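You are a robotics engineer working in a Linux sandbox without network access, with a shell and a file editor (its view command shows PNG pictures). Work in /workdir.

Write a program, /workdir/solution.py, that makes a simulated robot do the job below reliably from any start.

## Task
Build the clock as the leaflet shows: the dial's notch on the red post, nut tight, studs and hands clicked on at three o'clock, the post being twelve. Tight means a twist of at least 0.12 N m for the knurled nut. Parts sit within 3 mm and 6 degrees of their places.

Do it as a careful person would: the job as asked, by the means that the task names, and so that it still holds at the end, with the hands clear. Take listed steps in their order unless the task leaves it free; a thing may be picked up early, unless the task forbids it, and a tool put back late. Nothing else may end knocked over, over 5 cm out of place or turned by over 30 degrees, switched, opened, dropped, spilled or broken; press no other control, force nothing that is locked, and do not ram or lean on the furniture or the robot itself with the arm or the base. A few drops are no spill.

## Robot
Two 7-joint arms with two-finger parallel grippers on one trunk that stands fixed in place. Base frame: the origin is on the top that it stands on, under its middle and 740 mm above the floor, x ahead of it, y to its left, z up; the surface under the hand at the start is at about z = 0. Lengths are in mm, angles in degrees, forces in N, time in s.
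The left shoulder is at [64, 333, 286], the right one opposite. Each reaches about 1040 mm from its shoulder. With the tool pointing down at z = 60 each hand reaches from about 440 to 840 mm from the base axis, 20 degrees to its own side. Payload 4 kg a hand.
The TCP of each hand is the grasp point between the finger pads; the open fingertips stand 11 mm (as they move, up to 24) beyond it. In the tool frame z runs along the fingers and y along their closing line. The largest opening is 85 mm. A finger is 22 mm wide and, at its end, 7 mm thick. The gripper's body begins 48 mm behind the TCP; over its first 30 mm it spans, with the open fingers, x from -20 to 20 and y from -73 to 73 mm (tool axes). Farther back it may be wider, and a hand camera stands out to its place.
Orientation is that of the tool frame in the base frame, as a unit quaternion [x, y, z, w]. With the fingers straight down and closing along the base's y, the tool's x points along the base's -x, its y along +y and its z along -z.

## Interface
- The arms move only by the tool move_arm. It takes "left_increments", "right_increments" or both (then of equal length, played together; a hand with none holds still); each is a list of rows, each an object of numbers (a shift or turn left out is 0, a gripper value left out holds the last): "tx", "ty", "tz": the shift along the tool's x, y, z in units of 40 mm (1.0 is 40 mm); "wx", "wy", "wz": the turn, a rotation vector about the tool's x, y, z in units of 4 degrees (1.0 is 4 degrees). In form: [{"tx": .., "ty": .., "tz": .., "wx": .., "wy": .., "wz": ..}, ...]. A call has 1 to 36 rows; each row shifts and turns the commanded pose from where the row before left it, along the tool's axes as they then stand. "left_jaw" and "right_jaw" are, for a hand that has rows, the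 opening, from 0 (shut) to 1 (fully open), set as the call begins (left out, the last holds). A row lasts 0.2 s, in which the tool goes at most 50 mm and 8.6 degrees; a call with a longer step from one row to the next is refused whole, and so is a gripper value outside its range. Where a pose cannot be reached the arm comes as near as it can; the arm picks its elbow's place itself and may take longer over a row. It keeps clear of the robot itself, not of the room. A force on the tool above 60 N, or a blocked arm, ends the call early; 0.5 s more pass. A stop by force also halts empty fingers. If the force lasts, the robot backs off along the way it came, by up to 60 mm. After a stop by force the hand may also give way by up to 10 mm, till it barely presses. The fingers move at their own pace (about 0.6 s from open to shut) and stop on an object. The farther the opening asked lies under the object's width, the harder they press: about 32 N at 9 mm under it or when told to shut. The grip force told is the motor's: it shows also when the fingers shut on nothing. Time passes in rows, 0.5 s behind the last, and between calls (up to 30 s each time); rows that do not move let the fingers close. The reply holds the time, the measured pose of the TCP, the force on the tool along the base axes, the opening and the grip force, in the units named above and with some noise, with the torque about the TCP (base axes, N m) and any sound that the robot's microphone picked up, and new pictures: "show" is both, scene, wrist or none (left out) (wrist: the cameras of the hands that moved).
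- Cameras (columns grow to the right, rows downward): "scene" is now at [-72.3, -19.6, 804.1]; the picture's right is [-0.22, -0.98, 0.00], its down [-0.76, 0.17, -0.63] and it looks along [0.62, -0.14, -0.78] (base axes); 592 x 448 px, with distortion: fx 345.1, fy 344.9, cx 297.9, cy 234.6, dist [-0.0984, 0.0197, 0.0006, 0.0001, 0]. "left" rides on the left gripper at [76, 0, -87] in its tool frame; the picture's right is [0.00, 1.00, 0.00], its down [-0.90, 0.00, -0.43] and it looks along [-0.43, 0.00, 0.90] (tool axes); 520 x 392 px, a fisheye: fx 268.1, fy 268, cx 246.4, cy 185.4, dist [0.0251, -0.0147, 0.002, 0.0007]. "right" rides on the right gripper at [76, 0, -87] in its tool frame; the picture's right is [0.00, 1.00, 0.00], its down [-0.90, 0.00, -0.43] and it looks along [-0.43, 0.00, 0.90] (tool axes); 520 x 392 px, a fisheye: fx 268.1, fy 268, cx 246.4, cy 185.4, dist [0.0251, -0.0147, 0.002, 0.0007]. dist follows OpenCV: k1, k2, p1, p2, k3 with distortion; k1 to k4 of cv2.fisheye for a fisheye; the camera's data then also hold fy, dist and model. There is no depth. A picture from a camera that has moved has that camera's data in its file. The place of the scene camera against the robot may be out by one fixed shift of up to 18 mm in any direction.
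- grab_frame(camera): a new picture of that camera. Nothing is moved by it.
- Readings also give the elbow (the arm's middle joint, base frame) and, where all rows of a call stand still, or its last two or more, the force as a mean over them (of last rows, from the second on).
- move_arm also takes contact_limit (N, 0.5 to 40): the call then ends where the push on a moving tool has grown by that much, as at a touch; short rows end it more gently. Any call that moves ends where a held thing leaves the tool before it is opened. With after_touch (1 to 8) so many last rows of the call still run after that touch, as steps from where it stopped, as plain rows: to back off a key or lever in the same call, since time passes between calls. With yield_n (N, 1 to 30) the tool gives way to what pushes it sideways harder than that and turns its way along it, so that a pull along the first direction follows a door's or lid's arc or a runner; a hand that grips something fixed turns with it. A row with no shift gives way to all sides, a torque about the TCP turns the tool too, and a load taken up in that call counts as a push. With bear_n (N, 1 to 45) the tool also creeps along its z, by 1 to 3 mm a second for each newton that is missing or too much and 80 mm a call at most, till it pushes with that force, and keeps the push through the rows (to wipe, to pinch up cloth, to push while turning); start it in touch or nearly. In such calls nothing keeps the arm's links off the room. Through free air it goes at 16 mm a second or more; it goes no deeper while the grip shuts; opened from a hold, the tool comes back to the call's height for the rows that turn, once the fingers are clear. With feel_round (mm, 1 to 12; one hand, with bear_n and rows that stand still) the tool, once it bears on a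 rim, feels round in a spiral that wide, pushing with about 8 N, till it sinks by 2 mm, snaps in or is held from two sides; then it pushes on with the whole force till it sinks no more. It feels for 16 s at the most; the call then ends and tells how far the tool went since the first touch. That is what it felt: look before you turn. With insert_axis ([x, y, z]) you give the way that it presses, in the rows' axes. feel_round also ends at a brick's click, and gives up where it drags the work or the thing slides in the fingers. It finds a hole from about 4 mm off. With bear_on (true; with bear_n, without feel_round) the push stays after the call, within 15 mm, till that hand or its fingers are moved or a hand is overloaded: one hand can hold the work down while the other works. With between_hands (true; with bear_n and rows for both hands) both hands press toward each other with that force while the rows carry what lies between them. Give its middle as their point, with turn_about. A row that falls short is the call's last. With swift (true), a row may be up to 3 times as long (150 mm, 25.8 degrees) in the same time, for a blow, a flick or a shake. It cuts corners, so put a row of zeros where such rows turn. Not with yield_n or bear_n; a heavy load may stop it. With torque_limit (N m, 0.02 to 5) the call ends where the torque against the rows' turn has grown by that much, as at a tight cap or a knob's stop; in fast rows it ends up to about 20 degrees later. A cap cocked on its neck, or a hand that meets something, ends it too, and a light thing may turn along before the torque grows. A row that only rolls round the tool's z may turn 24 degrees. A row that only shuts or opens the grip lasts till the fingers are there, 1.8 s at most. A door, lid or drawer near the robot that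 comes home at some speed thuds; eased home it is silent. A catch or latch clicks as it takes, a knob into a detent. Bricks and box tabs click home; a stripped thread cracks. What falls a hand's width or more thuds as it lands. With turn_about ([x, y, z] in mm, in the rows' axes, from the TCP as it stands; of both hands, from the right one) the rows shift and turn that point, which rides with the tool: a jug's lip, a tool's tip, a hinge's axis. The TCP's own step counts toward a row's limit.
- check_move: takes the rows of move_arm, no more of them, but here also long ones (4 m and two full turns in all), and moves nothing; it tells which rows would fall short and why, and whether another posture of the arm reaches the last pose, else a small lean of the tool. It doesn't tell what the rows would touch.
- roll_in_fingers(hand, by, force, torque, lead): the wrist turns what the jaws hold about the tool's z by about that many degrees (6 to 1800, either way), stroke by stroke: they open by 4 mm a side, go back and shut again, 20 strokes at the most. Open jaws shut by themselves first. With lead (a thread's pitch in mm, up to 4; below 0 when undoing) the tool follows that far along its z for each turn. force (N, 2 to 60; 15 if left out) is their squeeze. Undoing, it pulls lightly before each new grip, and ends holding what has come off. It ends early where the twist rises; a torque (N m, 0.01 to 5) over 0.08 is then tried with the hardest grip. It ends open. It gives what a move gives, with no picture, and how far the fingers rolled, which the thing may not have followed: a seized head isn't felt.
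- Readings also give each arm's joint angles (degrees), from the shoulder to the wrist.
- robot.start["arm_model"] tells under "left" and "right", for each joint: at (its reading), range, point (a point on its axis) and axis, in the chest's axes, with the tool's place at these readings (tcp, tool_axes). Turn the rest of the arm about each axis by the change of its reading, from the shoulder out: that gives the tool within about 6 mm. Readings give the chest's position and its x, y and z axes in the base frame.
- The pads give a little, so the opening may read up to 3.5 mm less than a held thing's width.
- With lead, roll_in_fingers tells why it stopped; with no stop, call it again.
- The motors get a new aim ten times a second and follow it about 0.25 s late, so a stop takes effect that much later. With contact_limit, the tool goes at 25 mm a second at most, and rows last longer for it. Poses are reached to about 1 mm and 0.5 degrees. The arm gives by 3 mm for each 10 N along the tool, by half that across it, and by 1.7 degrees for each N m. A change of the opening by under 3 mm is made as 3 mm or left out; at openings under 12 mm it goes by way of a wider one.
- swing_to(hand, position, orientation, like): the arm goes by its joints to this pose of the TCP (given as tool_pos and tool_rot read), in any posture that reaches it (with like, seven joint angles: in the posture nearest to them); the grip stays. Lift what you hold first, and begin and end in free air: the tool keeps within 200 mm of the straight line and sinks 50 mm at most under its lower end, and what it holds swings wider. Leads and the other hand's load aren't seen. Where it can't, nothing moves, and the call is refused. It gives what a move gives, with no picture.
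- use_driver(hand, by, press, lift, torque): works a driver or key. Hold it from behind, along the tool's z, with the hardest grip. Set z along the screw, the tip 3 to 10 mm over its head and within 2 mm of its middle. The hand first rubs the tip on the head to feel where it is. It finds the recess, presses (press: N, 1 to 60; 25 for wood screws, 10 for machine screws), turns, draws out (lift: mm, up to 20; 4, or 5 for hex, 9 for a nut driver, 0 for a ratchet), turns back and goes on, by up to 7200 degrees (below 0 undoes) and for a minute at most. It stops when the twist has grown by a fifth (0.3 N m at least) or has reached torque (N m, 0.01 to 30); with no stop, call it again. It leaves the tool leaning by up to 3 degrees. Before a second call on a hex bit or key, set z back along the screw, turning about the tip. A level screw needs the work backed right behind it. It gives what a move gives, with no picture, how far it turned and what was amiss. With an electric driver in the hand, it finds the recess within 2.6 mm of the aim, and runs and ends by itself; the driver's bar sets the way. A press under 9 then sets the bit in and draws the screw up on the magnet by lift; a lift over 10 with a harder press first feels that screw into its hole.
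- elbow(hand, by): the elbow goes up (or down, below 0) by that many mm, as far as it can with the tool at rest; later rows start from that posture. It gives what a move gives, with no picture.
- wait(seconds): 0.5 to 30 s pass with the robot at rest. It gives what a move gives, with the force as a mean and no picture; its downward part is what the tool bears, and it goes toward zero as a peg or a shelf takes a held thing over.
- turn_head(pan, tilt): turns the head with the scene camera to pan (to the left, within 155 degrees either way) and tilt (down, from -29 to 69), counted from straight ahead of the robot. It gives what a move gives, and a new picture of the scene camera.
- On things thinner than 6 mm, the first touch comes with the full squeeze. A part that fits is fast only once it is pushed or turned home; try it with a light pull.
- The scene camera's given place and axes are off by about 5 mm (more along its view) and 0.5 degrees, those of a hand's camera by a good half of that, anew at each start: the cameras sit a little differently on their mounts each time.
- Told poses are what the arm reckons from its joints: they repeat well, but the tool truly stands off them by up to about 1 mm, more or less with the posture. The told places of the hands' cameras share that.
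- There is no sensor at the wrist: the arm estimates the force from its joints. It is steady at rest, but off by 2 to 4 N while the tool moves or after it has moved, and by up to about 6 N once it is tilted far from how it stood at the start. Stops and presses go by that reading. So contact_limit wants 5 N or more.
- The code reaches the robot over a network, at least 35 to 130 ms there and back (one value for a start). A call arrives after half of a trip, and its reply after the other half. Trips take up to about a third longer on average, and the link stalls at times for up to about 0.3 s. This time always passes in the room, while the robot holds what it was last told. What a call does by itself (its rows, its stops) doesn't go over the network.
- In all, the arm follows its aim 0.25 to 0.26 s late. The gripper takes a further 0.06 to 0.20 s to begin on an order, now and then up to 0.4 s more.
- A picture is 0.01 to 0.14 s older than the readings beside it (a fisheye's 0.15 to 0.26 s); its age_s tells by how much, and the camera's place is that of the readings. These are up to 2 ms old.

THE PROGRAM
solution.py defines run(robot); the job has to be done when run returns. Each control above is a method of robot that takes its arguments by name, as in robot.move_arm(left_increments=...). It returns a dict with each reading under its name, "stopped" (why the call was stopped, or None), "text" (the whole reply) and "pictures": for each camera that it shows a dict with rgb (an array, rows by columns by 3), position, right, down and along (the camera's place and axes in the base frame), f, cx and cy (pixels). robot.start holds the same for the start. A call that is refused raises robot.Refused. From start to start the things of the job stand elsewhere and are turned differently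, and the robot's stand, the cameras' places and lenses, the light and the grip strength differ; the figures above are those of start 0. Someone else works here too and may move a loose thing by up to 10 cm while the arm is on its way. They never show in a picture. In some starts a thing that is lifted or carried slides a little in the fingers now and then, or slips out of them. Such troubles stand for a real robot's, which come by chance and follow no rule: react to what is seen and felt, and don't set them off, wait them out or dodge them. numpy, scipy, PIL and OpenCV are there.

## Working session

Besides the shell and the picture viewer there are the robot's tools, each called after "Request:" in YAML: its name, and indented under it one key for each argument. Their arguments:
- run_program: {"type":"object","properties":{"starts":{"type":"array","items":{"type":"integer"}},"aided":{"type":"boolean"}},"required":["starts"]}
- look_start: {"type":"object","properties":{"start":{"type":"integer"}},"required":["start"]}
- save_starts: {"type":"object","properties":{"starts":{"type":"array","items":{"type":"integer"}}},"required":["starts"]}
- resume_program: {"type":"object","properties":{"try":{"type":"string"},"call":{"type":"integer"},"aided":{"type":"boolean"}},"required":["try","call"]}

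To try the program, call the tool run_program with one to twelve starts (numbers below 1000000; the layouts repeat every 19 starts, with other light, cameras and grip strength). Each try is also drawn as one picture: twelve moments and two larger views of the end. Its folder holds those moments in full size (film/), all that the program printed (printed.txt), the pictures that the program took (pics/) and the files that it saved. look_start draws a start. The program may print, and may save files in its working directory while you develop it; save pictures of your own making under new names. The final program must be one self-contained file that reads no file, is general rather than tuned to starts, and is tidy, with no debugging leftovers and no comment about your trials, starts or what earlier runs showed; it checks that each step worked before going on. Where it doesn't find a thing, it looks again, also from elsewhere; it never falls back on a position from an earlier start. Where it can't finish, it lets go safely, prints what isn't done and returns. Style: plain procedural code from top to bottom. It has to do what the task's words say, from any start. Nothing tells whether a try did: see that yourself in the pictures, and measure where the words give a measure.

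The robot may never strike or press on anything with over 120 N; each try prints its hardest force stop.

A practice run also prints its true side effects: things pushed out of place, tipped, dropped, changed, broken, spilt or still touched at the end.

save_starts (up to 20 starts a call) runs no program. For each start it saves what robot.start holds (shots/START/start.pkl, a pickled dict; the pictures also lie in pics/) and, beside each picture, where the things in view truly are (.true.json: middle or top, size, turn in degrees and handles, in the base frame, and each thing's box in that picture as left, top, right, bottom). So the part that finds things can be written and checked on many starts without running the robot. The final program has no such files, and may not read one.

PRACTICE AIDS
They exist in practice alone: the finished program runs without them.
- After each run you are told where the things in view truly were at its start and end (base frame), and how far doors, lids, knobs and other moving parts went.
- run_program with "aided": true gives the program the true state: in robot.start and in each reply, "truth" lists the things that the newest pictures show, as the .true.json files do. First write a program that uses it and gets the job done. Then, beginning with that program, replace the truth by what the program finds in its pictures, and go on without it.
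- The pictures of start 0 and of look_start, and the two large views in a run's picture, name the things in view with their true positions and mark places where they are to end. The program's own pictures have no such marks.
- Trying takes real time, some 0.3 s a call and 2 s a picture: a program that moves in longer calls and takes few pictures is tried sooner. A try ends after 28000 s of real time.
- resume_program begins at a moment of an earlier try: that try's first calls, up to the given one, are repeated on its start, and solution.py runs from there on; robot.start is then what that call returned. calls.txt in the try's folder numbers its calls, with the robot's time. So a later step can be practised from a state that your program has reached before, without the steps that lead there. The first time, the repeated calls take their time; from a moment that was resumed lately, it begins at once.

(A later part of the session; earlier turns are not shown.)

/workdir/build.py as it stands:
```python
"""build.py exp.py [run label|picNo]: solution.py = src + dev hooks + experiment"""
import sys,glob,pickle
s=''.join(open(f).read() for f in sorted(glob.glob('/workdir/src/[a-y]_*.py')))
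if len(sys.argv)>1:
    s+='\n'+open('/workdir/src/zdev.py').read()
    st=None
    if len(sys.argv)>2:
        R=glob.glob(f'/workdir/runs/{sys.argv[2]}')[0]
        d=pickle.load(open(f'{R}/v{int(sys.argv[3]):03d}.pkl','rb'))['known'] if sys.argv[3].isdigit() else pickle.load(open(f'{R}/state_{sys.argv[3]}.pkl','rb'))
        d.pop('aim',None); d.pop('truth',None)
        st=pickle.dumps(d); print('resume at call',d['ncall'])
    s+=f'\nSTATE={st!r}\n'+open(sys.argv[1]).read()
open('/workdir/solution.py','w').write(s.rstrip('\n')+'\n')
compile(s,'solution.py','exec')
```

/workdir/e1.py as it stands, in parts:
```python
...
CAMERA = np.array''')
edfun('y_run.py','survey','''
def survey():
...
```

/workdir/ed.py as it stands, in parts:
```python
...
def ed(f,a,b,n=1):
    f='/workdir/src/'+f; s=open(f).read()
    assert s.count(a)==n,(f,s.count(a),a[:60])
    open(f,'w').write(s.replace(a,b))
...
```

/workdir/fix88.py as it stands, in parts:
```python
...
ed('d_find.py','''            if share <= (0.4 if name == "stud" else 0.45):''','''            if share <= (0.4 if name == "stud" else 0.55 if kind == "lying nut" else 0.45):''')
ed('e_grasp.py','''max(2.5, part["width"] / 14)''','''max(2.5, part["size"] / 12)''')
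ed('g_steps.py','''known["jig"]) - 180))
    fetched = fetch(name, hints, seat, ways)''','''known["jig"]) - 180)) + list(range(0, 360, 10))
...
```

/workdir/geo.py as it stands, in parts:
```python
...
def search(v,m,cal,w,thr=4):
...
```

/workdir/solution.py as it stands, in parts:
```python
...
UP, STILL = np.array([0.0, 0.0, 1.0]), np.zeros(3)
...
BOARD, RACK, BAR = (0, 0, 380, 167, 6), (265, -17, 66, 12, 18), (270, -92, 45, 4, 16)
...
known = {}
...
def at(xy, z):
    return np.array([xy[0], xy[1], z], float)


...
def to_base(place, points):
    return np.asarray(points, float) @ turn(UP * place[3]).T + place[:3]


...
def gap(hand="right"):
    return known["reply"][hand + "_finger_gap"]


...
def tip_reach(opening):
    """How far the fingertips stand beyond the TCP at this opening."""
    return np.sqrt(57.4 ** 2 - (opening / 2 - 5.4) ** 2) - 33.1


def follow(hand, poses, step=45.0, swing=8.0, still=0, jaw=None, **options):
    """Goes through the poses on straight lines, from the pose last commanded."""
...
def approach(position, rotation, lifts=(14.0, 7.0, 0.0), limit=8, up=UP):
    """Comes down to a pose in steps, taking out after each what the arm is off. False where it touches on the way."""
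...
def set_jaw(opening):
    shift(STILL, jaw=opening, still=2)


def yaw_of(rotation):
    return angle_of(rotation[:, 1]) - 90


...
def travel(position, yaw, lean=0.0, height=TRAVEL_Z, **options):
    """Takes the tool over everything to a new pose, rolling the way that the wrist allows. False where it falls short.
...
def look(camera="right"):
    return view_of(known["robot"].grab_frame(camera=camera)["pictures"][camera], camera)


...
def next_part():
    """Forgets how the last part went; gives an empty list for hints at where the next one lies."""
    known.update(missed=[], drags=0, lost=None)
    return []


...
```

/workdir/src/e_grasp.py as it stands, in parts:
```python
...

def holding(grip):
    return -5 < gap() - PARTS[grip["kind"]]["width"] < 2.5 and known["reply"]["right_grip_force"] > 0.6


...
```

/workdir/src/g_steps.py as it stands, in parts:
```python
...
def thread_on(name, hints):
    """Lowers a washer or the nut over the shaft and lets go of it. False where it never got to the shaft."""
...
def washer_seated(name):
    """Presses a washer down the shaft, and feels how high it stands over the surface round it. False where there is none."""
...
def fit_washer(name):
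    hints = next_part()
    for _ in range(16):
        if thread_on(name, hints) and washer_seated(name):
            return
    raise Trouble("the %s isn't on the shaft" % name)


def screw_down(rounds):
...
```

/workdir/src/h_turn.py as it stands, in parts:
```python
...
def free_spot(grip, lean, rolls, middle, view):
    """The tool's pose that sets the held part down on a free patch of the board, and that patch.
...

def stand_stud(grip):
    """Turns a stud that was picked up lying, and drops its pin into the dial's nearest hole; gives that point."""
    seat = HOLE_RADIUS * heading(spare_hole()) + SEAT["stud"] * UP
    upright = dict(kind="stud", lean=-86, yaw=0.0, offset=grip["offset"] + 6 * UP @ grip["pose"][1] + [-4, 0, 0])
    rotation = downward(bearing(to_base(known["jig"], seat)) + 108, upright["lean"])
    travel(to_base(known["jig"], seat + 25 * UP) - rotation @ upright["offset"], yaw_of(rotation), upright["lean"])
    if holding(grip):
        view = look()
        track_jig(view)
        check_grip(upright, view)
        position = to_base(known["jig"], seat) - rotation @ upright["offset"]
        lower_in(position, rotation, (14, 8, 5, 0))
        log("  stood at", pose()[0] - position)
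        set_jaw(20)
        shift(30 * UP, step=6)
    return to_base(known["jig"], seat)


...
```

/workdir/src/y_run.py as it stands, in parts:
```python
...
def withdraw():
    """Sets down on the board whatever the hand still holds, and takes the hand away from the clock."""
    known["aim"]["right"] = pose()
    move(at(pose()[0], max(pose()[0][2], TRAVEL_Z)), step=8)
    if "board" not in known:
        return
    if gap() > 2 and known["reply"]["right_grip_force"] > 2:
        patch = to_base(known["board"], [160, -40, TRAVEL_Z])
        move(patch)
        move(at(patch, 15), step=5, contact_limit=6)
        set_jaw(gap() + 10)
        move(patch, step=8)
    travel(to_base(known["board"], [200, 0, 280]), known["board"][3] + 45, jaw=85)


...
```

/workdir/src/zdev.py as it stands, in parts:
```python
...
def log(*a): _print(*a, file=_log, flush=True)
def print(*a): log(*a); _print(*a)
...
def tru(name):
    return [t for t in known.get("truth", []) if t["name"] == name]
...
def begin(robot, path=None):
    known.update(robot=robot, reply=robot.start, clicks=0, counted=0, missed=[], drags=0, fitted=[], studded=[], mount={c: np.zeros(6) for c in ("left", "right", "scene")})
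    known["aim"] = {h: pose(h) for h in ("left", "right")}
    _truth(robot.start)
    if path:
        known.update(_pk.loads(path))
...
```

View /workdir/v/m1.png

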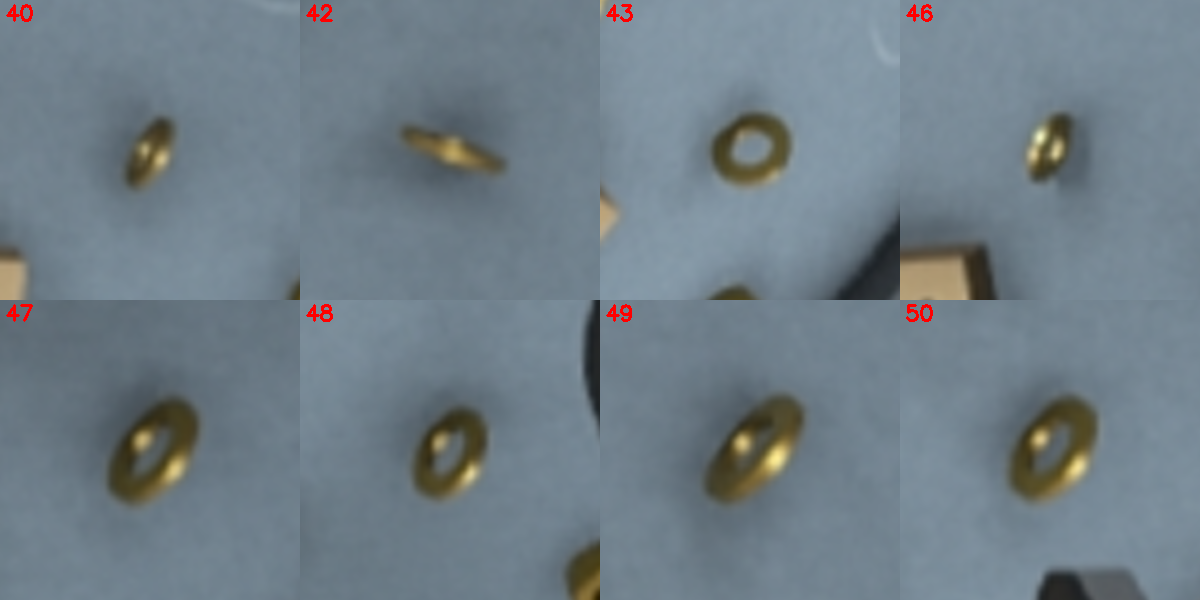

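```bash
cd /workdir; python - <<'EOF'
import glob,re
n=0;hits=[]
for f in sorted(glob.glob('runs/*/log.txt')):
    prev=None; t=open(f).read().split('\n'); kind=None
    for i,l in enumerate(t):
        m=re.search(r'found (.*?) \[',l)
        if m: kind=m.group(1)
        m=re.search(r'\[(\d+)\] t\d+ \{(.*?)\} p(\[.*?\]).* g([\d.]+)/([\d.]+) ?(.*)',l)
        if not m: continue
        g,F=float(m.group(4)),float(m.group(5))
        if prev and 'jaw' in m.group(2) and F>2 and kind and 'washer' in kind and g>12 and prev[1]<1: n+=1
        if prev and prev[1]>2 and prev[0]-g>4 and 'jaw' not in m.group(2) and kind and 'washer' in kind:
            hits.append((f[5:-8],m.group(1),kind,prev,(g,F),m.group(6)[:0]+('left' if 'left' in m.group(6) else '')))
        prev=(g,F)
print(n)
for h in hits: print(h)
EOF
grep -n "def free_spot" -B2 src/h_turn.py | head -3; sed -n 178,190p src/a_core.py
```

```text
645
('019_start0', '113', 'rubber washer', (19.6, 32.0), (6.0, 30.6), '')
('020_start0', '86', 'rubber washer', (20.5, 32.2), (6.0, 31.6), '')
('020_start12', '82', 'rubber washer', (19.8, 31.0), (6.1, 30.0), '')
('020_start7', '78', 'rubber washer', (19.2, 31.7), (6.0, 31.5), '')
('021_start0', '78', 'rubber washer', (20.0, 32.5), (6.0, 31.1), '')
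('021_start1', '78', 'rubber washer', (20.1, 34.0), (6.0, 33.5), '')
('021_start12', '78', 'rubber washer', (20.1, 30.4), (6.1, 30.2), '')
('021_start18', '86', 'rubber washer', (18.4, 35.7), (6.0, 34.4), '')
('021_start7', '78', 'rubber washer', (19.2, 32.0), (6.0, 31.2), '')
('023_start40', '81', 'rubber washer', (20.3, 38.2), (5.9, 36.8), '')
('023_start42', '81', 'rubber washer', (19.0, 32.6), (6.1, 32.4), '')
('023_start43', '100', 'rubber washer', (19.5, 24.8), (6.1, 23.9), '')
('023_start44', '91', 'rubber washer', (18.4, 44.7), (6.0, 43.7), '')
('023_start46', '91', 'rubber washer', (19.1, 28.9), (6.0, 28.6), '')
('023_start47', '89', 'rubber washer', (17.8, 36.8), (5.9, 36.2), '')
('023_start48', '92', 'rubber washer', (18.9, 43.9), (6.0, 42.8), '')
('023_start51', '81', 'rubber washer', (18.9, 37.5), (6.0, 37.5), '')
('023_start52', '100', 'rubber washer', (18.7, 34.8), (5.9, 34.2), '')
('023_start54', '93', 'rubber washer', (19.2, 29.4), (6.0, 28.2), '')
('025_start47', '83', 'rubber washer', (18.5, 36.8), (5.9, 35.3), '')
('025_start47', '105', 'rubber washer', (17.5, 36.7), (5.9, 36.2), '')
('025_start48', '91', 'rubber washer', (18.9, 44.3), (6.0, 43.0), '')
('025_start48', '113', 'rubber washer', (18.5, 43.4), (6.0, 43.1), '')
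('025_start53', '84', 'rubber washer', (20.4, 24.6), (6.0, 24.1), '')
('025_start53', '106', 'rubber washer', (20.4, 25.0), (6.0, 23.7), '')
('033_start58', '120', 'rubber washer', (18.5, 40.6), (5.9, 39.7), '')
('033_start59', '129', 'rubber washer', (19.6, 31.5), (6.0, 30.0), '')
('033_start61', '134', 'rubber washer', (18.7, 37.3), (5.9, 36.9), '')
('036_start62', '106', 'rubber washer', (19.2, 24.9), (6.0, 23.7), '')
('036_start63', '96', 'rubber washer', (19.2, 31.0), (5.9, 30.1), '')
('036_start64', '86', 'rubber washer', (18.4, 32.7), (6.0, 31.8), '')
('036_start65', '86', 'rubber washer', (17.9, 43.5), (6.1, 42.3), '')
('036_start67', '86', 'rubber washer', (19.2, 38.6), (6.0, 37.8), '')
('036_start68', '85', 'rubber washer', (19.1, 35.2), (6.1, 34.0), '')
('036_start69', '96', 'rubber washer', (18.4, 38.9), (5.9, 38.1), '')
('036_start70', '96', 'rubber washer', (19.0, 34.8), (6.1, 34.4), '')
('036_start71', '94', 'rubber washer', (18.4, 32.6), (6.0, 31.9), '')
('036_start72', '86', 'rubber washer', (18.3, 41.2), (5.9, 40.5), '')
('036_start73', '86', 'rubber washer', (18.8, 38.0), (5.9, 37.4), '')
('037_start58', '154', 'rubber washer', (18.9, 41.0), (5.9, 40.0), '')
('037_start59', '119', 'rubber washer', (19.6, 30.7), (6.0, 30.4), '')
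('037_start61', '218', 'rubber washer', (18.3, 37.7), (5.9, 37.4), '')
('039_start76', '104', 'rubber washer', (20.4, 30.3), (6.1, 30.2), '')
('039_start78', '85', 'rubber washer', (19.9, 41.8), (5.9, 41.2), '')
('044_start83', '104', 'rubber washer', (17.9, 38.9), (5.9, 38.2), '')
('044_start84', '104', 'rubber washer', (20.4, 25.7), (5.9, 25.1), '')
('044_start86', '103', 'rubber washer', (18.8, 34.5), (6.0, 34.0), '')
('044_start87', '103', 'rubber washer', (18.7, 23.8), (6.0, 23.5), '')
('044_start88', '103', 'rubber washer', (18.9, 38.9), (6.0, 37.4), '')
('044_start89', '104', 'rubber washer', (18.5, 32.0), (5.9, 30.8), '')
('044_start90', '112', 'rubber washer', (19.2, 28.7), (6.0, 27.7), '')
('044_start91', '102', 'rubber washer', (20.0, 27.6), (6.0, 26.8), '')
('044_start92', '104', 'rubber washer', (18.9, 29.3), (5.9, 28.8), '')
('044_start93', '104', 'rubber washer', (18.7, 39.3), (6.0, 39.2), '')
('044_start93', '146', 'brass washer', (16.1, 28.3), (11.2, 18.2), '')
('044_start94', '112', 'rubber washer', (18.9, 40.3), (6.0, 39.1), '')
('044_start94', '134', 'rubber washer', (18.9, 39.8), (6.0, 39.3), '')
('044_start95', '103', 'rubber washer', (18.0, 45.1), (5.9, 43.8), '')
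('047_start100', '112', 'rubber washer', (19.1, 32.7), (5.9, 32.1), '')
('047_start101', '104', 'rubber washer', (19.5, 28.4), (6.1, 27.1), '')
('047_start102', '104', 'rubber washer', (18.0, 43.0), (6.0, 42.8), '')
('047_start103', '104', 'rubber washer', (20.0, 29.3), (6.0, 27.8), '')
('047_start104', '104', 'rubber washer', (17.5, 44.4), (6.0, 43.2), '')
('047_start105', '104', 'rubber washer', (18.9, 42.2), (6.0, 42.9), '')
('047_start106', '103', 'rubber washer', (19.5, 27.9), (5.9, 27.1), '')
('047_start107', '104', 'rubber washer', (19.2, 36.6), (6.0, 36.2), '')
('047_start108', '104', 'rubber washer', (19.4, 39.8), (6.1, 39.1), '')
('047_start108', '126', 'rubber washer', (18.2, 39.8), (6.1, 39.2), '')
('047_start96', '106', 'rubber washer', (19.5, 41.8), (6.0, 41.2), '')
('047_start97', '102', 'rubber washer', (19.9, 31.5), (5.9, 31.4), '')
('047_start99', '103', 'rubber washer', (20.0, 25.1), (6.1, 23.5), '')
('048_start109', '112', 'rubber washer', (18.9, 39.3), (6.0, 38.4), '')
('048_start111', '104', 'rubber washer', (19.3, 37.6), (5.9, 37.3), '')
('048_start112', '104', 'rubber washer', (20.4, 26.6), (6.0, 26.2), '')
('048_start113', '112', 'rubber washer', (18.8, 41.1), (6.0, 40.2), '')
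('048_start114', '118', 'rubber washer', (19.5, 35.6), (6.0, 35.9), '')
('051_start115', '149', 'rubber washer', (19.6, 27.5), (6.0, 27.2), '')
('051_start116', '158', 'rubber washer', (20.4, 30.7), (6.0, 30.3), '')
('051_start118', '135', 'rubber washer', (19.2, 32.3), (6.0, 31.7), '')
('051_start119', '128', 'rubber washer', (19.6, 30.4), (6.0, 29.8), '')
('051_start120', '160', 'rubber washer', (18.7, 44.0), (6.0, 42.6), '')
('051_start121', '119', 'rubber washer', (18.9, 26.9), (5.9, 26.8), '')
('051_start122', '119', 'rubber washer', (18.3, 40.0), (5.9, 38.9), '')
('051_start123', '104', 'rubber washer', (19.6, 25.9), (6.0, 25.5), '')
('051_start124', '120', 'rubber washer', (20.0, 43.6), (6.1, 42.9), '')
('051_start125', '103', 'rubber washer', (19.1, 33.0), (5.9, 32.1), '')
('052_start126', '103', 'rubber washer', (18.9, 36.4), (6.1, 35.9), '')
('052_start127', '104', 'rubber washer', (18.7, 39.8), (6.0, 39.7), '')
('052_start128', '112', 'rubber washer', (18.5, 40.0), (6.0, 39.0), '')
('052_start129', '102', 'rubber washer', (20.0, 29.6), (5.9, 28.7), '')
('052_start130', '104', 'rubber washer', (18.9, 34.1), (5.9, 32.9), '')
('052_start130', '114', 'rubber washer', (18.5, 33.9), (5.9, 33.3), '')
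('052_start131', '118', 'rubber washer', (18.9, 40.8), (6.1, 39.9), '')
('052_start132', '112', 'rubber washer', (20.4, 24.7), (6.0, 24.3), '')
('052_start133', '104', 'rubber washer', (19.5, 28.1), (6.0, 27.2), '')
('052_start134', '104', 'rubber washer', (20.0, 41.8), (6.0, 40.9), '')
('052_start134', '126', 'rubber washer', (19.5, 42.1), (6.0, 41.1), '')
('052_start135', '111', 'rubber washer', (19.7, 29.0), (6.1, 28.4), '')
('052_start137', '103', 'rubber washer', (20.0, 33.2), (6.0, 33.2), '')
('052_start138', '112', 'rubber washer', (18.0, 33.2), (6.0, 31.3), '')
('064_start151', '112', 'rubber washer', (18.9, 39.3), (6.0, 38.7), '')
('064_start152', '104', 'rubber washer', (19.1, 33.3), (5.9, 33.8), '')
('064_start153', '104', 'rubber washer', (20.0, 32.2), (5.9, 31.9), '')
('064_start154', '102', 'rubber washer', (19.5, 34.9), (6.1, 34.4), '')
('064_start156', '110', 'rubber washer', (19.6, 24.5), (5.9, 24.4), '')
('064_start157', '112', 'rubber washer', (18.8, 36.9), (6.0, 35.4), '')
('064_start158', '115', 'rubber washer', (20.1, 24.1), (6.1, 24.4), '')
('064_start159', '104', 'rubber washer', (19.6, 33.9), (5.9, 33.6), '')
('064_start160', '104', 'rubber washer', (18.5, 40.0), (6.0, 39.4), '')
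('064_start161', '118', 'rubber washer', (19.6, 24.0), (5.9, 23.0), '')
('064_start162', '104', 'rubber washer', (19.2, 38.8), (6.0, 38.1), '')
('064_start163', '103', 'rubber washer', (19.2, 32.7), (6.0, 31.6), '')
('066_start151', '120', 'rubber washer', (18.5, 39.8), (6.0, 39.0), '')
('066_start151', '174', 'rubber washer', (19.2, 40.2), (6.0, 39.1), '')
('066_start151', '228', 'rubber washer', (19.2, 39.3), (6.0, 39.6), '')
('066_start151', '252', 'rubber washer', (10.8, 39.6), (6.0, 39.4), '')
('066_start151', '279', 'rubber washer', (18.9, 39.8), (6.0, 38.9), '')
('066_start152', '104', 'rubber washer', (18.7, 33.8), (5.9, 32.3), '')
('066_start152', '128', 'rubber washer', (15.2, 34.5), (5.9, 33.6), '')
('066_start152', '153', 'rubber washer', (19.1, 33.7), (5.9, 33.1), '')
('066_start152', '177', 'rubber washer', (15.2, 34.1), (5.9, 32.8), '')
('066_start152', '202', 'rubber washer', (19.1, 33.7), (5.9, 33.0), '')
('066_start152', '226', 'rubber washer', (14.8, 34.0), (6.2, 33.2), '')
('066_start152', '251', 'rubber washer', (19.5, 33.4), (5.9, 33.2), '')
('066_start153', '106', 'rubber washer', (19.1, 32.1), (5.9, 30.9), '')
('066_start153', '216', 'rubber washer', (19.1, 31.7), (5.9, 31.1), '')
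('066_start153', '262', 'rubber washer', (19.1, 31.6), (5.9, 30.9), '')
('066_start153', '286', 'rubber washer', (11.7, 32.0), (5.9, 31.5), '')
('066_start153', '311', 'rubber washer', (19.6, 31.6), (5.9, 31.6), '')
('066_start154', '103', 'rubber washer', (19.9, 34.7), (6.1, 34.1), '')
('066_start156', '103', 'rubber washer', (18.8, 25.2), (5.9, 24.6), '')
('066_start156', '127', 'rubber washer', (14.8, 24.9), (5.9, 24.1), '')
('066_start156', '144', 'rubber washer', (19.3, 24.7), (5.9, 23.9), '')
('066_start156', '168', 'rubber washer', (15.1, 24.6), (6.4, 24.5), '')
('066_start156', '193', 'rubber washer', (19.6, 25.0), (5.9, 24.4), '')
('066_start156', '239', 'rubber washer', (19.9, 24.6), (5.9, 24.6), '')
('066_start157', '112', 'rubber washer', (18.8, 37.0), (6.0, 36.0), '')
('066_start157', '208', 'rubber washer', (18.4, 36.5), (6.0, 36.1), '')
('066_start158', '118', 'rubber washer', (20.1, 25.0), (6.1, 24.6), '')
('066_start158', '142', 'rubber washer', (11.9, 24.4), (6.5, 24.2), '')
('066_start158', '167', 'rubber washer', (20.4, 25.0), (6.1, 24.2), '')
('066_start158', '191', 'rubber washer', (11.6, 25.3), (6.5, 25.2), '')
('066_start158', '216', 'rubber washer', (19.7, 25.1), (6.1, 24.6), '')
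('066_start158', '240', 'rubber washer', (20.1, 25.4), (6.8, 24.6), '')
('066_start158', '265', 'rubber washer', (19.7, 24.9), (6.1, 24.1), '')
('066_start159', '104', 'rubber washer', (19.6, 34.1), (5.9, 33.6), '')
('066_start159', '153', 'rubber washer', (19.6, 33.8), (5.9, 33.4), '')
('066_start159', '185', 'rubber washer', (19.9, 34.0), (5.9, 33.2), '')
('066_start159', '231', 'rubber washer', (20.4, 34.0), (5.9, 33.9), '')
('066_start160', '104', 'rubber washer', (18.5, 39.9), (6.0, 38.9), '')
('066_start160', '150', 'rubber washer', (18.7, 39.4), (6.5, 39.3), '')
('066_start160', '174', 'rubber washer', (11.7, 39.7), (6.5, 39.0), '')
('066_start160', '191', 'rubber washer', (18.5, 39.7), (6.0, 38.3), '')
('066_start160', '215', 'rubber washer', (11.2, 40.1), (6.0, 39.5), '')
('066_start160', '232', 'rubber washer', (18.5, 40.0), (6.0, 38.7), '')
('066_start161', '104', 'rubber washer', (19.6, 24.2), (5.9, 23.7), '')
('066_start161', '128', 'rubber washer', (16.1, 24.0), (7.3, 24.1), '')
('066_start161', '161', 'rubber washer', (20.0, 24.1), (5.9, 22.6), '')
('066_start161', '185', 'rubber washer', (11.7, 24.6), (6.4, 23.5), '')
('066_start161', '210', 'rubber washer', (20.5, 24.2), (5.9, 23.2), '')
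('066_start161', '259', 'rubber washer', (20.5, 23.9), (5.9, 23.5), '')
('066_start162', '104', 'rubber washer', (19.2, 38.8), (6.0, 37.6), '')
('066_start162', '150', 'rubber washer', (19.2, 38.9), (6.0, 38.5), '')
('066_start162', '204', 'rubber washer', (19.5, 38.6), (6.0, 38.0), '')
('066_start162', '228', 'rubber washer', (11.2, 39.3), (6.0, 38.3), '')
('066_start162', '253', 'rubber washer', (18.7, 38.6), (6.0, 38.0), '')
('066_start163', '103', 'rubber washer', (19.2, 32.7), (6.0, 32.6), '')
('066_start163', '152', 'rubber washer', (19.2, 33.0), (6.0, 32.4), '')
('066_start163', '201', 'rubber washer', (19.2, 33.8), (6.0, 32.5), '')
('066_start163', '269', 'rubber washer', (19.2, 32.8), (6.0, 32.5), '')
('066_start163', '291', 'rubber washer', (18.9, 32.9), (6.0, 31.6), '')
('067_start153', '105', 'rubber washer', (19.6, 31.5), (5.9, 30.6), '')
('067_start153', '159', 'rubber washer', (19.6, 31.5), (5.9, 30.8), '')
('067_start153', '205', 'rubber washer', (19.1, 32.3), (5.9, 31.3), '')
('067_start153', '229', 'rubber washer', (11.7, 31.7), (6.4, 31.4), '')
('067_start153', '254', 'rubber washer', (19.6, 31.8), (5.9, 30.8), '')
('067_start154', '103', 'rubber washer', (20.4, 35.1), (6.1, 34.3), '')
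('067_start154', '127', 'rubber washer', (16.0, 34.6), (6.3, 34.4), '')
('067_start154', '144', 'rubber washer', (19.9, 34.8), (6.1, 34.2), '')
('067_start154', '170', 'rubber washer', (19.5, 35.4), (6.1, 33.7), '')
('067_start154', '194', 'rubber washer', (11.5, 34.9), (6.1, 34.4), '')
('067_start154', '219', 'rubber washer', (19.5, 34.6), (6.1, 33.8), '')
('067_start157', '112', 'rubber washer', (18.8, 36.6), (6.0, 35.3), '')
('067_start157', '178', 'rubber washer', (14.4, 36.6), (6.4, 36.7), '')
('067_start157', '203', 'rubber washer', (18.4, 36.7), (6.0, 35.6), '')
('067_start157', '375', 'rubber washer', (19.2, 37.1), (6.0, 35.8), '')
('067_start157', '416', 'rubber washer', (18.8, 36.2), (6.0, 36.0), '')
('067_start164', '148', 'rubber washer', (17.6, 42.6), (6.0, 42.2), '')
('067_start164', '202', 'rubber washer', (17.2, 43.0), (6.0, 41.6), '')
('067_start164', '248', 'rubber washer', (17.2, 42.1), (6.0, 41.9), '')
('067_start164', '272', 'rubber washer', (18.8, 42.6), (6.5, 42.4), '')
('067_start164', '289', 'rubber washer', (17.2, 42.6), (6.0, 42.2), '')
('067_start165', '116', 'rubber washer', (20.0, 24.6), (6.0, 24.5), '')
('067_start165', '140', 'rubber washer', (16.4, 25.0), (6.8, 24.8), '')
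('067_start165', '157', 'rubber washer', (20.4, 25.4), (6.0, 24.2), '')
('067_start165', '181', 'rubber washer', (11.2, 24.5), (6.0, 23.8), '')
('067_start165', '183', 'rubber washer', (6.0, 24.3), (0.0, 20.4), 'left')
('067_start165', '230', 'rubber washer', (20.8, 25.0), (6.0, 24.0), '')
('067_start165', '276', 'rubber washer', (21.2, 24.6), (6.0, 24.1), '')
('067_start166', '122', 'rubber washer', (19.2, 28.8), (6.0, 28.2), '')
('067_start166', '162', 'rubber washer', (20.1, 28.5), (6.0, 27.7), '')
('067_start166', '242', 'rubber washer', (18.4, 29.2), (6.0, 28.0), '')
('067_start166', '266', 'rubber washer', (15.6, 28.6), (6.8, 28.5), '')
('067_start166', '293', 'rubber washer', (19.6, 28.8), (6.0, 28.2), '')
('067_start167', '104', 'rubber washer', (20.7, 27.1), (6.0, 25.6), '')
('067_start167', '128', 'rubber washer', (11.2, 27.0), (6.0, 26.0), '')
('067_start167', '153', 'rubber washer', (20.1, 27.2), (6.0, 26.5), '')
('067_start167', '199', 'rubber washer', (20.7, 26.6), (6.5, 26.0), '')
('067_start167', '223', 'rubber washer', (11.2, 26.5), (6.0, 25.5), '')
('067_start167', '248', 'rubber washer', (20.4, 27.4), (6.0, 25.7), '')
('067_start168', '104', 'rubber washer', (19.2, 32.5), (6.0, 32.4), '')
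('067_start168', '128', 'rubber washer', (15.6, 33.0), (6.9, 32.8), '')
('067_start168', '145', 'rubber washer', (19.2, 33.0), (6.0, 32.5), '')
('067_start168', '199', 'rubber washer', (19.2, 32.4), (6.0, 32.8), '')
('067_start168', '245', 'rubber washer', (19.2, 32.5), (6.0, 31.9), '')
('067_start169', '104', 'rubber washer', (18.9, 35.5), (5.9, 35.0), '')
('067_start169', '128', 'rubber washer', (13.3, 35.5), (5.9, 35.3), '')
('067_start169', '145', 'rubber washer', (18.9, 35.9), (5.9, 35.3), '')
('067_start169', '199', 'rubber washer', (19.6, 36.2), (5.9, 35.2), '')
('067_start169', '231', 'rubber washer', (19.2, 35.9), (5.9, 35.0), '')
('068_start157', '112', 'rubber washer', (18.4, 37.1), (6.0, 35.6), '')
('068_start157', '136', 'rubber washer', (18.8, 36.6), (6.8, 36.7), '')
('068_start157', '161', 'rubber washer', (18.0, 37.0), (6.0, 35.7), '')
('068_start157', '210', 'rubber washer', (18.4, 36.5), (6.0, 35.7), '')
('068_start157', '234', 'rubber washer', (11.2, 36.8), (6.0, 35.4), '')
('068_start157', '259', 'rubber washer', (17.2, 36.4), (6.0, 35.7), '')
('068_start164', '124', 'rubber washer', (17.2, 42.4), (6.0, 42.0), '')
('068_start164', '178', 'rubber washer', (17.2, 42.8), (6.0, 41.9), '')
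('068_start164', '224', 'rubber washer', (16.8, 42.7), (6.0, 42.7), '')
('068_start164', '248', 'rubber washer', (13.2, 42.8), (6.0, 42.0), '')
('068_start164', '273', 'rubber washer', (17.6, 43.1), (6.0, 42.5), '')
('068_start164', '295', 'rubber washer', (17.2, 42.4), (6.0, 42.7), '')
('068_start166', '120', 'rubber washer', (19.2, 28.7), (6.0, 28.2), '')
('068_start166', '160', 'rubber washer', (19.2, 29.1), (6.0, 27.5), '')
('068_start166', '232', 'rubber washer', (18.4, 28.9), (6.0, 28.0), '')
('068_start166', '256', 'rubber washer', (11.6, 28.7), (6.5, 28.3), '')
('068_start166', '291', 'rubber washer', (19.6, 29.5), (6.0, 27.8), '')
('068_start169', '104', 'rubber washer', (19.2, 36.1), (5.9, 35.0), '')
('068_start169', '128', 'rubber washer', (15.2, 36.3), (5.9, 35.4), '')
('068_start169', '153', 'rubber washer', (19.2, 35.9), (5.9, 34.8), '')
('068_start169', '207', 'rubber washer', (19.2, 36.1), (5.9, 35.3), '')
('068_start169', '239', 'rubber washer', (19.6, 36.1), (5.9, 35.7), '')
('070_start170', '112', 'rubber washer', (20.4, 29.7), (6.0, 29.0), '')
('073_start183', '103', 'rubber washer', (18.8, 36.0), (5.9, 35.6), '')
('073_start184', '103', 'rubber washer', (18.8, 38.7), (5.9, 37.8), '')
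('073_start185', '112', 'rubber washer', (18.9, 32.4), (6.1, 31.2), '')
('073_start186', '103', 'rubber washer', (19.2, 36.8), (6.1, 36.1), '')
('073_start187', '104', 'rubber washer', (19.7, 30.6), (5.9, 30.6), '')
('073_start188', '104', 'rubber washer', (19.9, 30.6), (5.9, 30.7), '')
('073_start189', '112', 'rubber washer', (20.4, 26.8), (6.0, 26.3), '')
('073_start189', '142', 'rubber washer', (19.6, 26.9), (6.0, 26.7), '')
('073_start190', '103', 'rubber washer', (19.1, 38.0), (5.9, 37.1), '')
('073_start191', '106', 'rubber washer', (21.1, 24.7), (6.0, 24.1), '')
('073_start192', '103', 'rubber washer', (18.8, 38.1), (5.9, 37.4), '')
('073_start193', '104', 'rubber washer', (18.5, 34.7), (5.9, 34.2), '')
('073_start194', '103', 'rubber washer', (18.8, 39.1), (6.1, 38.2), '')
('078_start216', '125', 'rubber washer', (18.0, 36.6), (6.0, 36.0), '')
('079_start1', '163', 'rubber washer', (20.1, 33.6), (6.0, 32.9), '')
('079_start2', '163', 'rubber washer', (20.8, 24.5), (5.9, 24.6), '')
('079_start4', '144', 'rubber washer', (19.9, 23.7), (6.1, 23.2), '')
('079_start5', '185', 'rubber washer', (18.0, 37.9), (6.0, 37.0), '')
('079_start6', '163', 'rubber washer', (19.2, 32.5), (6.1, 32.4), '')
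('079_start7', '122', 'rubber washer', (18.8, 32.4), (6.0, 31.3), '')
('083_start238', '133', 'rubber washer', (20.4, 29.9), (6.0, 29.5), '')
('083_start238', '164', 'brass washer', (15.9, 22.6), (7.2, 0.1), 'left')
('087_start300', '159', 'rubber washer', (19.7, 39.7), (5.9, 39.6), '')
('087_start300', '181', 'rubber washer', (18.9, 39.8), (5.9, 38.7), '')
('087_start301', '135', 'rubber washer', (20.5, 24.8), (6.1, 24.7), '')
('087_start302', '120', 'rubber washer', (19.9, 24.2), (5.9, 24.1), '')
('087_start303', '120', 'rubber washer', (19.4, 36.0), (6.1, 35.2), '')
('087_start303', '142', 'rubber washer', (20.2, 35.7), (6.1, 35.5), '')
('087_start303', '164', 'rubber washer', (18.7, 36.0), (6.1, 35.5), '')
('087_start303', '186', 'rubber washer', (19.4, 36.0), (6.1, 34.9), '')
('087_start303', '215', 'rubber washer', (11.2, 36.1), (6.1, 34.9), '')
('087_start303', '240', 'rubber washer', (18.7, 35.2), (6.1, 35.5), '')
('087_start304', '104', 'rubber washer', (20.5, 25.1), (5.9, 24.3), '')
('087_start305', '121', 'rubber washer', (19.2, 44.1), (5.9, 43.0), '')
('087_start306', '121', 'rubber washer', (19.2, 40.5), (6.0, 40.1), '')
('087_start308', '103', 'rubber washer', (18.8, 33.6), (6.0, 33.2), '')
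('087_start309', '133', 'rubber washer', (13.2, 28.1), (6.0, 26.9), '')
('087_start309', '158', 'rubber washer', (16.8, 28.1), (6.0, 27.3), '')
('087_start310', '121', 'rubber washer', (19.6, 31.9), (5.9, 31.2), '')
('087_start311', '104', 'rubber washer', (19.3, 30.7), (5.9, 30.4), '')
('087_start312', '119', 'rubber washer', (20.5, 27.7), (6.0, 27.3), '')
('088_start303', '112', 'rubber washer', (18.7, 35.8), (6.1, 35.2), '')
('088_start304', '103', 'rubber washer', (20.1, 24.9), (5.9, 24.5), '')
('088_start309', '112', 'rubber washer', (19.2, 27.8), (6.0, 26.5), '')
('088_start311', '104', 'rubber washer', (19.3, 30.7), (5.9, 30.3), '')
('088_start312', '116', 'rubber washer', (19.5, 27.7), (6.0, 27.5), '')
('088_start313', '112', 'rubber washer', (19.6, 39.5), (6.0, 39.4), '')
('088_start314', '104', 'rubber washer', (18.7, 39.7), (5.9, 39.1), '')
('088_start315', '103', 'rubber washer', (19.6, 32.3), (5.9, 32.5), '')
('088_start316', '104', 'rubber washer', (20.5, 23.6), (6.0, 23.0), '')
('088_start317', '117', 'rubber washer', (19.6, 25.7), (6.0, 25.3), '')
('088_start318', '112', 'rubber washer', (21.1, 25.6), (5.9, 24.8), '')
('088_start322', '112', 'rubber washer', (18.4, 42.9), (6.0, 42.4), '')
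('090_start323', '120', 'rubber washer', (18.8, 36.9), (6.0, 36.1), '')
('090_start324', '122', 'rubber washer', (20.0, 34.1), (6.0, 32.8), '')
('090_start324', '154', 'brass washer', (16.0, 26.3), (1.6, 8.5), '')
('090_start325', '107', 'rubber washer', (19.1, 41.0), (5.9, 39.8), '')
('090_start327', '108', 'rubber washer', (18.9, 37.1), (6.1, 36.0), '')
('090_start328', '120', 'rubber washer', (18.5, 41.5), (6.0, 40.3), '')
('090_start329', '108', 'rubber washer', (18.7, 38.6), (5.9, 38.2), '')
('090_start331', '110', 'rubber washer', (19.6, 31.9), (6.0, 31.8), '')
('090_start332', '112', 'rubber washer', (20.3, 29.0), (5.9, 28.1), '')
('090_start334', '119', 'rubber washer', (18.9, 42.8), (6.0, 42.4), '')
('090_start334', '141', 'rubber washer', (18.4, 43.0), (6.0, 42.3), '')
12-
13-
14:def free_spot(grip, lean, rolls, middle, view):

def roll_now():
    """The tool's roll, with the wrist joint telling which turn of it this is."""
    position, rotation = known["aim"]["right"]
    rough = known["reply"]["right_joint angles"][6] + 170
    return rough + wrap(roll_of(yaw_of(rotation), position) - rough)


def lean_for(point):
    """The lean that a tool at roll 180 needs to work at a far point."""
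    return -float(np.clip((apart(point, SHOULDER) - 680) / 4, 0, 45))
```

```bash
cd /workdir; cat > fix91.py <<'EOF'
from ed import *
ed('e_grasp.py','''def holding(grip):
''','''def laden():
    """Whether there is anything between the fingers."""
    return gap() > 0.8 and known["reply"]["right_grip_force"] > 2


def holding(grip):
''')
ed('y_run.py','''    if gap() > 2 and known["reply"]["right_grip_force"] > 2:''','''    if laden():''')
ed('g_steps.py','''        if thread_on(name, hints) and washer_seated(name):
            return
''','''        if thread_on(name, hints) and washer_seated(name):
            return
        if laden():
            hints[:] = [topple_washer(name)]
''')
ed('h_turn.py','''def stand_stud(grip):
''','''def topple_washer(name):
    """Stands a washer that has flipped in the fingers on the board, and pushes it over; gives the point where it lies."""
    grip = dict(kind=name, lean=0, yaw=0.0, offset=tip_reach(0) * UP)
    travel(to_base(known["board"], [210, -40, 170]), known["board"][3] + 90)
    position, rotation, point = free_spot(grip, 0, (105, 117, 90, 75), 5 * UP, look())
    travel(position + 35 * UP, yaw_of(rotation))
    approach(position, rotation, (18, 0), limit=5)
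    set_jaw(14)
    aside = position + 14 * rotation[:, 1]
    follow("right", [(position + 9 * UP, rotation), (aside + 9 * UP, rotation), (aside + 35 * UP, rotation)], step=3)
    known["lost"] = point
    return at(point + 8 * rotation[:, 1], BOARD[4])


def stand_stud(grip):
''')
EOF
python fix91.py; cat > flip.py <<'EOF'
def run(robot):
    begin(robot,STATE)
    import traceback
    try:
        next_part(); log('laden', laden(), gap())
        hints=[topple_washer('brass washer')]
        look(); log('TRUTH', tru('brass washer'), hints)
        for _ in range(8):
            if thread_on('brass washer', hints) and washer_seated('brass washer'):
                print('seated'); break
            log('laden', laden(), gap())
    except Exception:
        print(traceback.format_exc()[-900:])
    withdraw()
EOF
python build.py flip.py 090_start324 dial; python -m py_compile solution.py; sed -n 152,156p runs/090_start324/calls.txt
```

```text
resume at call 136
152 228.2 s move_arm
153 229.7 s move_arm
154 233.4 s move_arm
155 235.6 s move_arm
156 235.6 s grab_frame
```

Request:
resume_program:
  try: "090_start324"
  call: 154
  aided: true

```text
start 324: the program ran to its end; ended at 315 s after 55 calls; force stops 0; side effects: none; picture: runs/091_start324/film.png
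truly, at the start (base frame, mm): clock jig middle [618.0, -343.0, 38.0], turned 137.0 degrees; clock movement middle [368.0, -83.0, 30.0], turned -152.0 degrees; rubber washer middle [522.0, -108.0, 17.0], turned 135.0 degrees; poured dial middle [773.0, -521.0, 39.0], turned 100.0 degrees; brass washer middle [486.0, -72.0, 17.0], turned 135.0 degrees; knurled nut middle [551.0, -241.0, 10.0], turned -134.0 degrees; hour stud middle [552.0, -92.0, 13.0], turned -133.0 degrees; hour stud middle [498.0, -137.0, 13.0], turned -16.0 degrees; hour stud middle [404.0, -145.0, 13.0], turned 29.0 degrees; hour stud middle [392.0, -8.0, 7.0], turned -125.0 degrees; hour hand middle [442.0, -244.0, 21.0], turned 135.0 degrees; minute hand middle [396.0, -277.0, 21.0], turned 45.0 degrees; leaflet middle [446.0, -555.0, 133.0], turned 135.0 degrees; clock work board middle [629.0, -346.0, 18.0], turned 135.0 degrees
truly, at the end (base frame, mm): clock jig middle [618.0, -343.0, 38.0], turned 137.0 degrees; clock movement middle [622.0, -338.0, 60.0], turned 47.0 degrees; rubber washer middle [622.0, -338.0, 54.0], turned 20.0 degrees; poured dial middle [622.0, -338.0, 58.0], turned 138.0 degrees; brass washer middle [622.0, -338.0, 62.0], turned -112.0 degrees; knurled nut middle [551.0, -241.0, 10.0], turned -134.0 degrees; hour stud middle [552.0, -92.0, 13.0], turned -133.0 degrees; hour stud middle [498.0, -137.0, 13.0], turned -16.0 degrees; hour stud middle [404.0, -145.0, 13.0], turned 29.0 degrees; hour stud middle [392.0, -8.0, 7.0], turned -125.0 degrees; hour hand middle [442.0, -244.0, 21.0], turned 135.0 degrees; minute hand middle [396.0, -277.0, 21.0], turned 45.0 degrees; clock work board middle [629.0, -346.0, 18.0], turned 135.0 degrees; leaflet middle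 [446.0, -555.0, 133.0], turned 135.0 degrees
seated
```

```bash
cd /workdir && python final.py && cp solution.py sol_092.py && wc solution.py && diff sol_089.py solution.py; python -c "import ast;ast.parse(open('/workdir/solution.py').read())"
```

```text
unused top: set()
1977 lines; longest 130
 1977 12822 95289 solution.py
1050a1051,1055
> def laden():
>     """Whether there is anything between the fingers."""
>     return gap() > 0.8 and known["reply"]["right_grip_force"] > 2
> 
> 
1620a1626,1627
>         if laden():
>             hints[:] = [topple_washer(name)]
1849a1857,1870
> def topple_washer(name):
>     """Stands a washer that has flipped in the fingers on the board, and pushes it over; gives the point where it lies."""
>     grip = dict(kind=name, lean=0, yaw=0.0, offset=tip_reach(0) * UP)
>     travel(to_base(known["board"], [210, -40, 170]), known["board"][3] + 90)
>     position, rotation, point = free_spot(grip, 0, (105, 117, 90, 75), 5 * UP, look())
>     travel(position + 35 * UP, yaw_of(rotation))
>     approach(position, rotation, (18, 0), limit=5)
>     set_jaw(14)
>     aside = position + 14 * rotation[:, 1]
>     follow("right", [(position + 9 * UP, rotation), (aside + 9 * UP, rotation), (aside + 35 * UP, rotation)], step=3)
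>     known["lost"] = point
>     return at(point + 8 * rotation[:, 1], BOARD[4])
> 
> 
1931c1952
<     if gap() > 2 and known["reply"]["right_grip_force"] > 2:
---
>     if laden():
```

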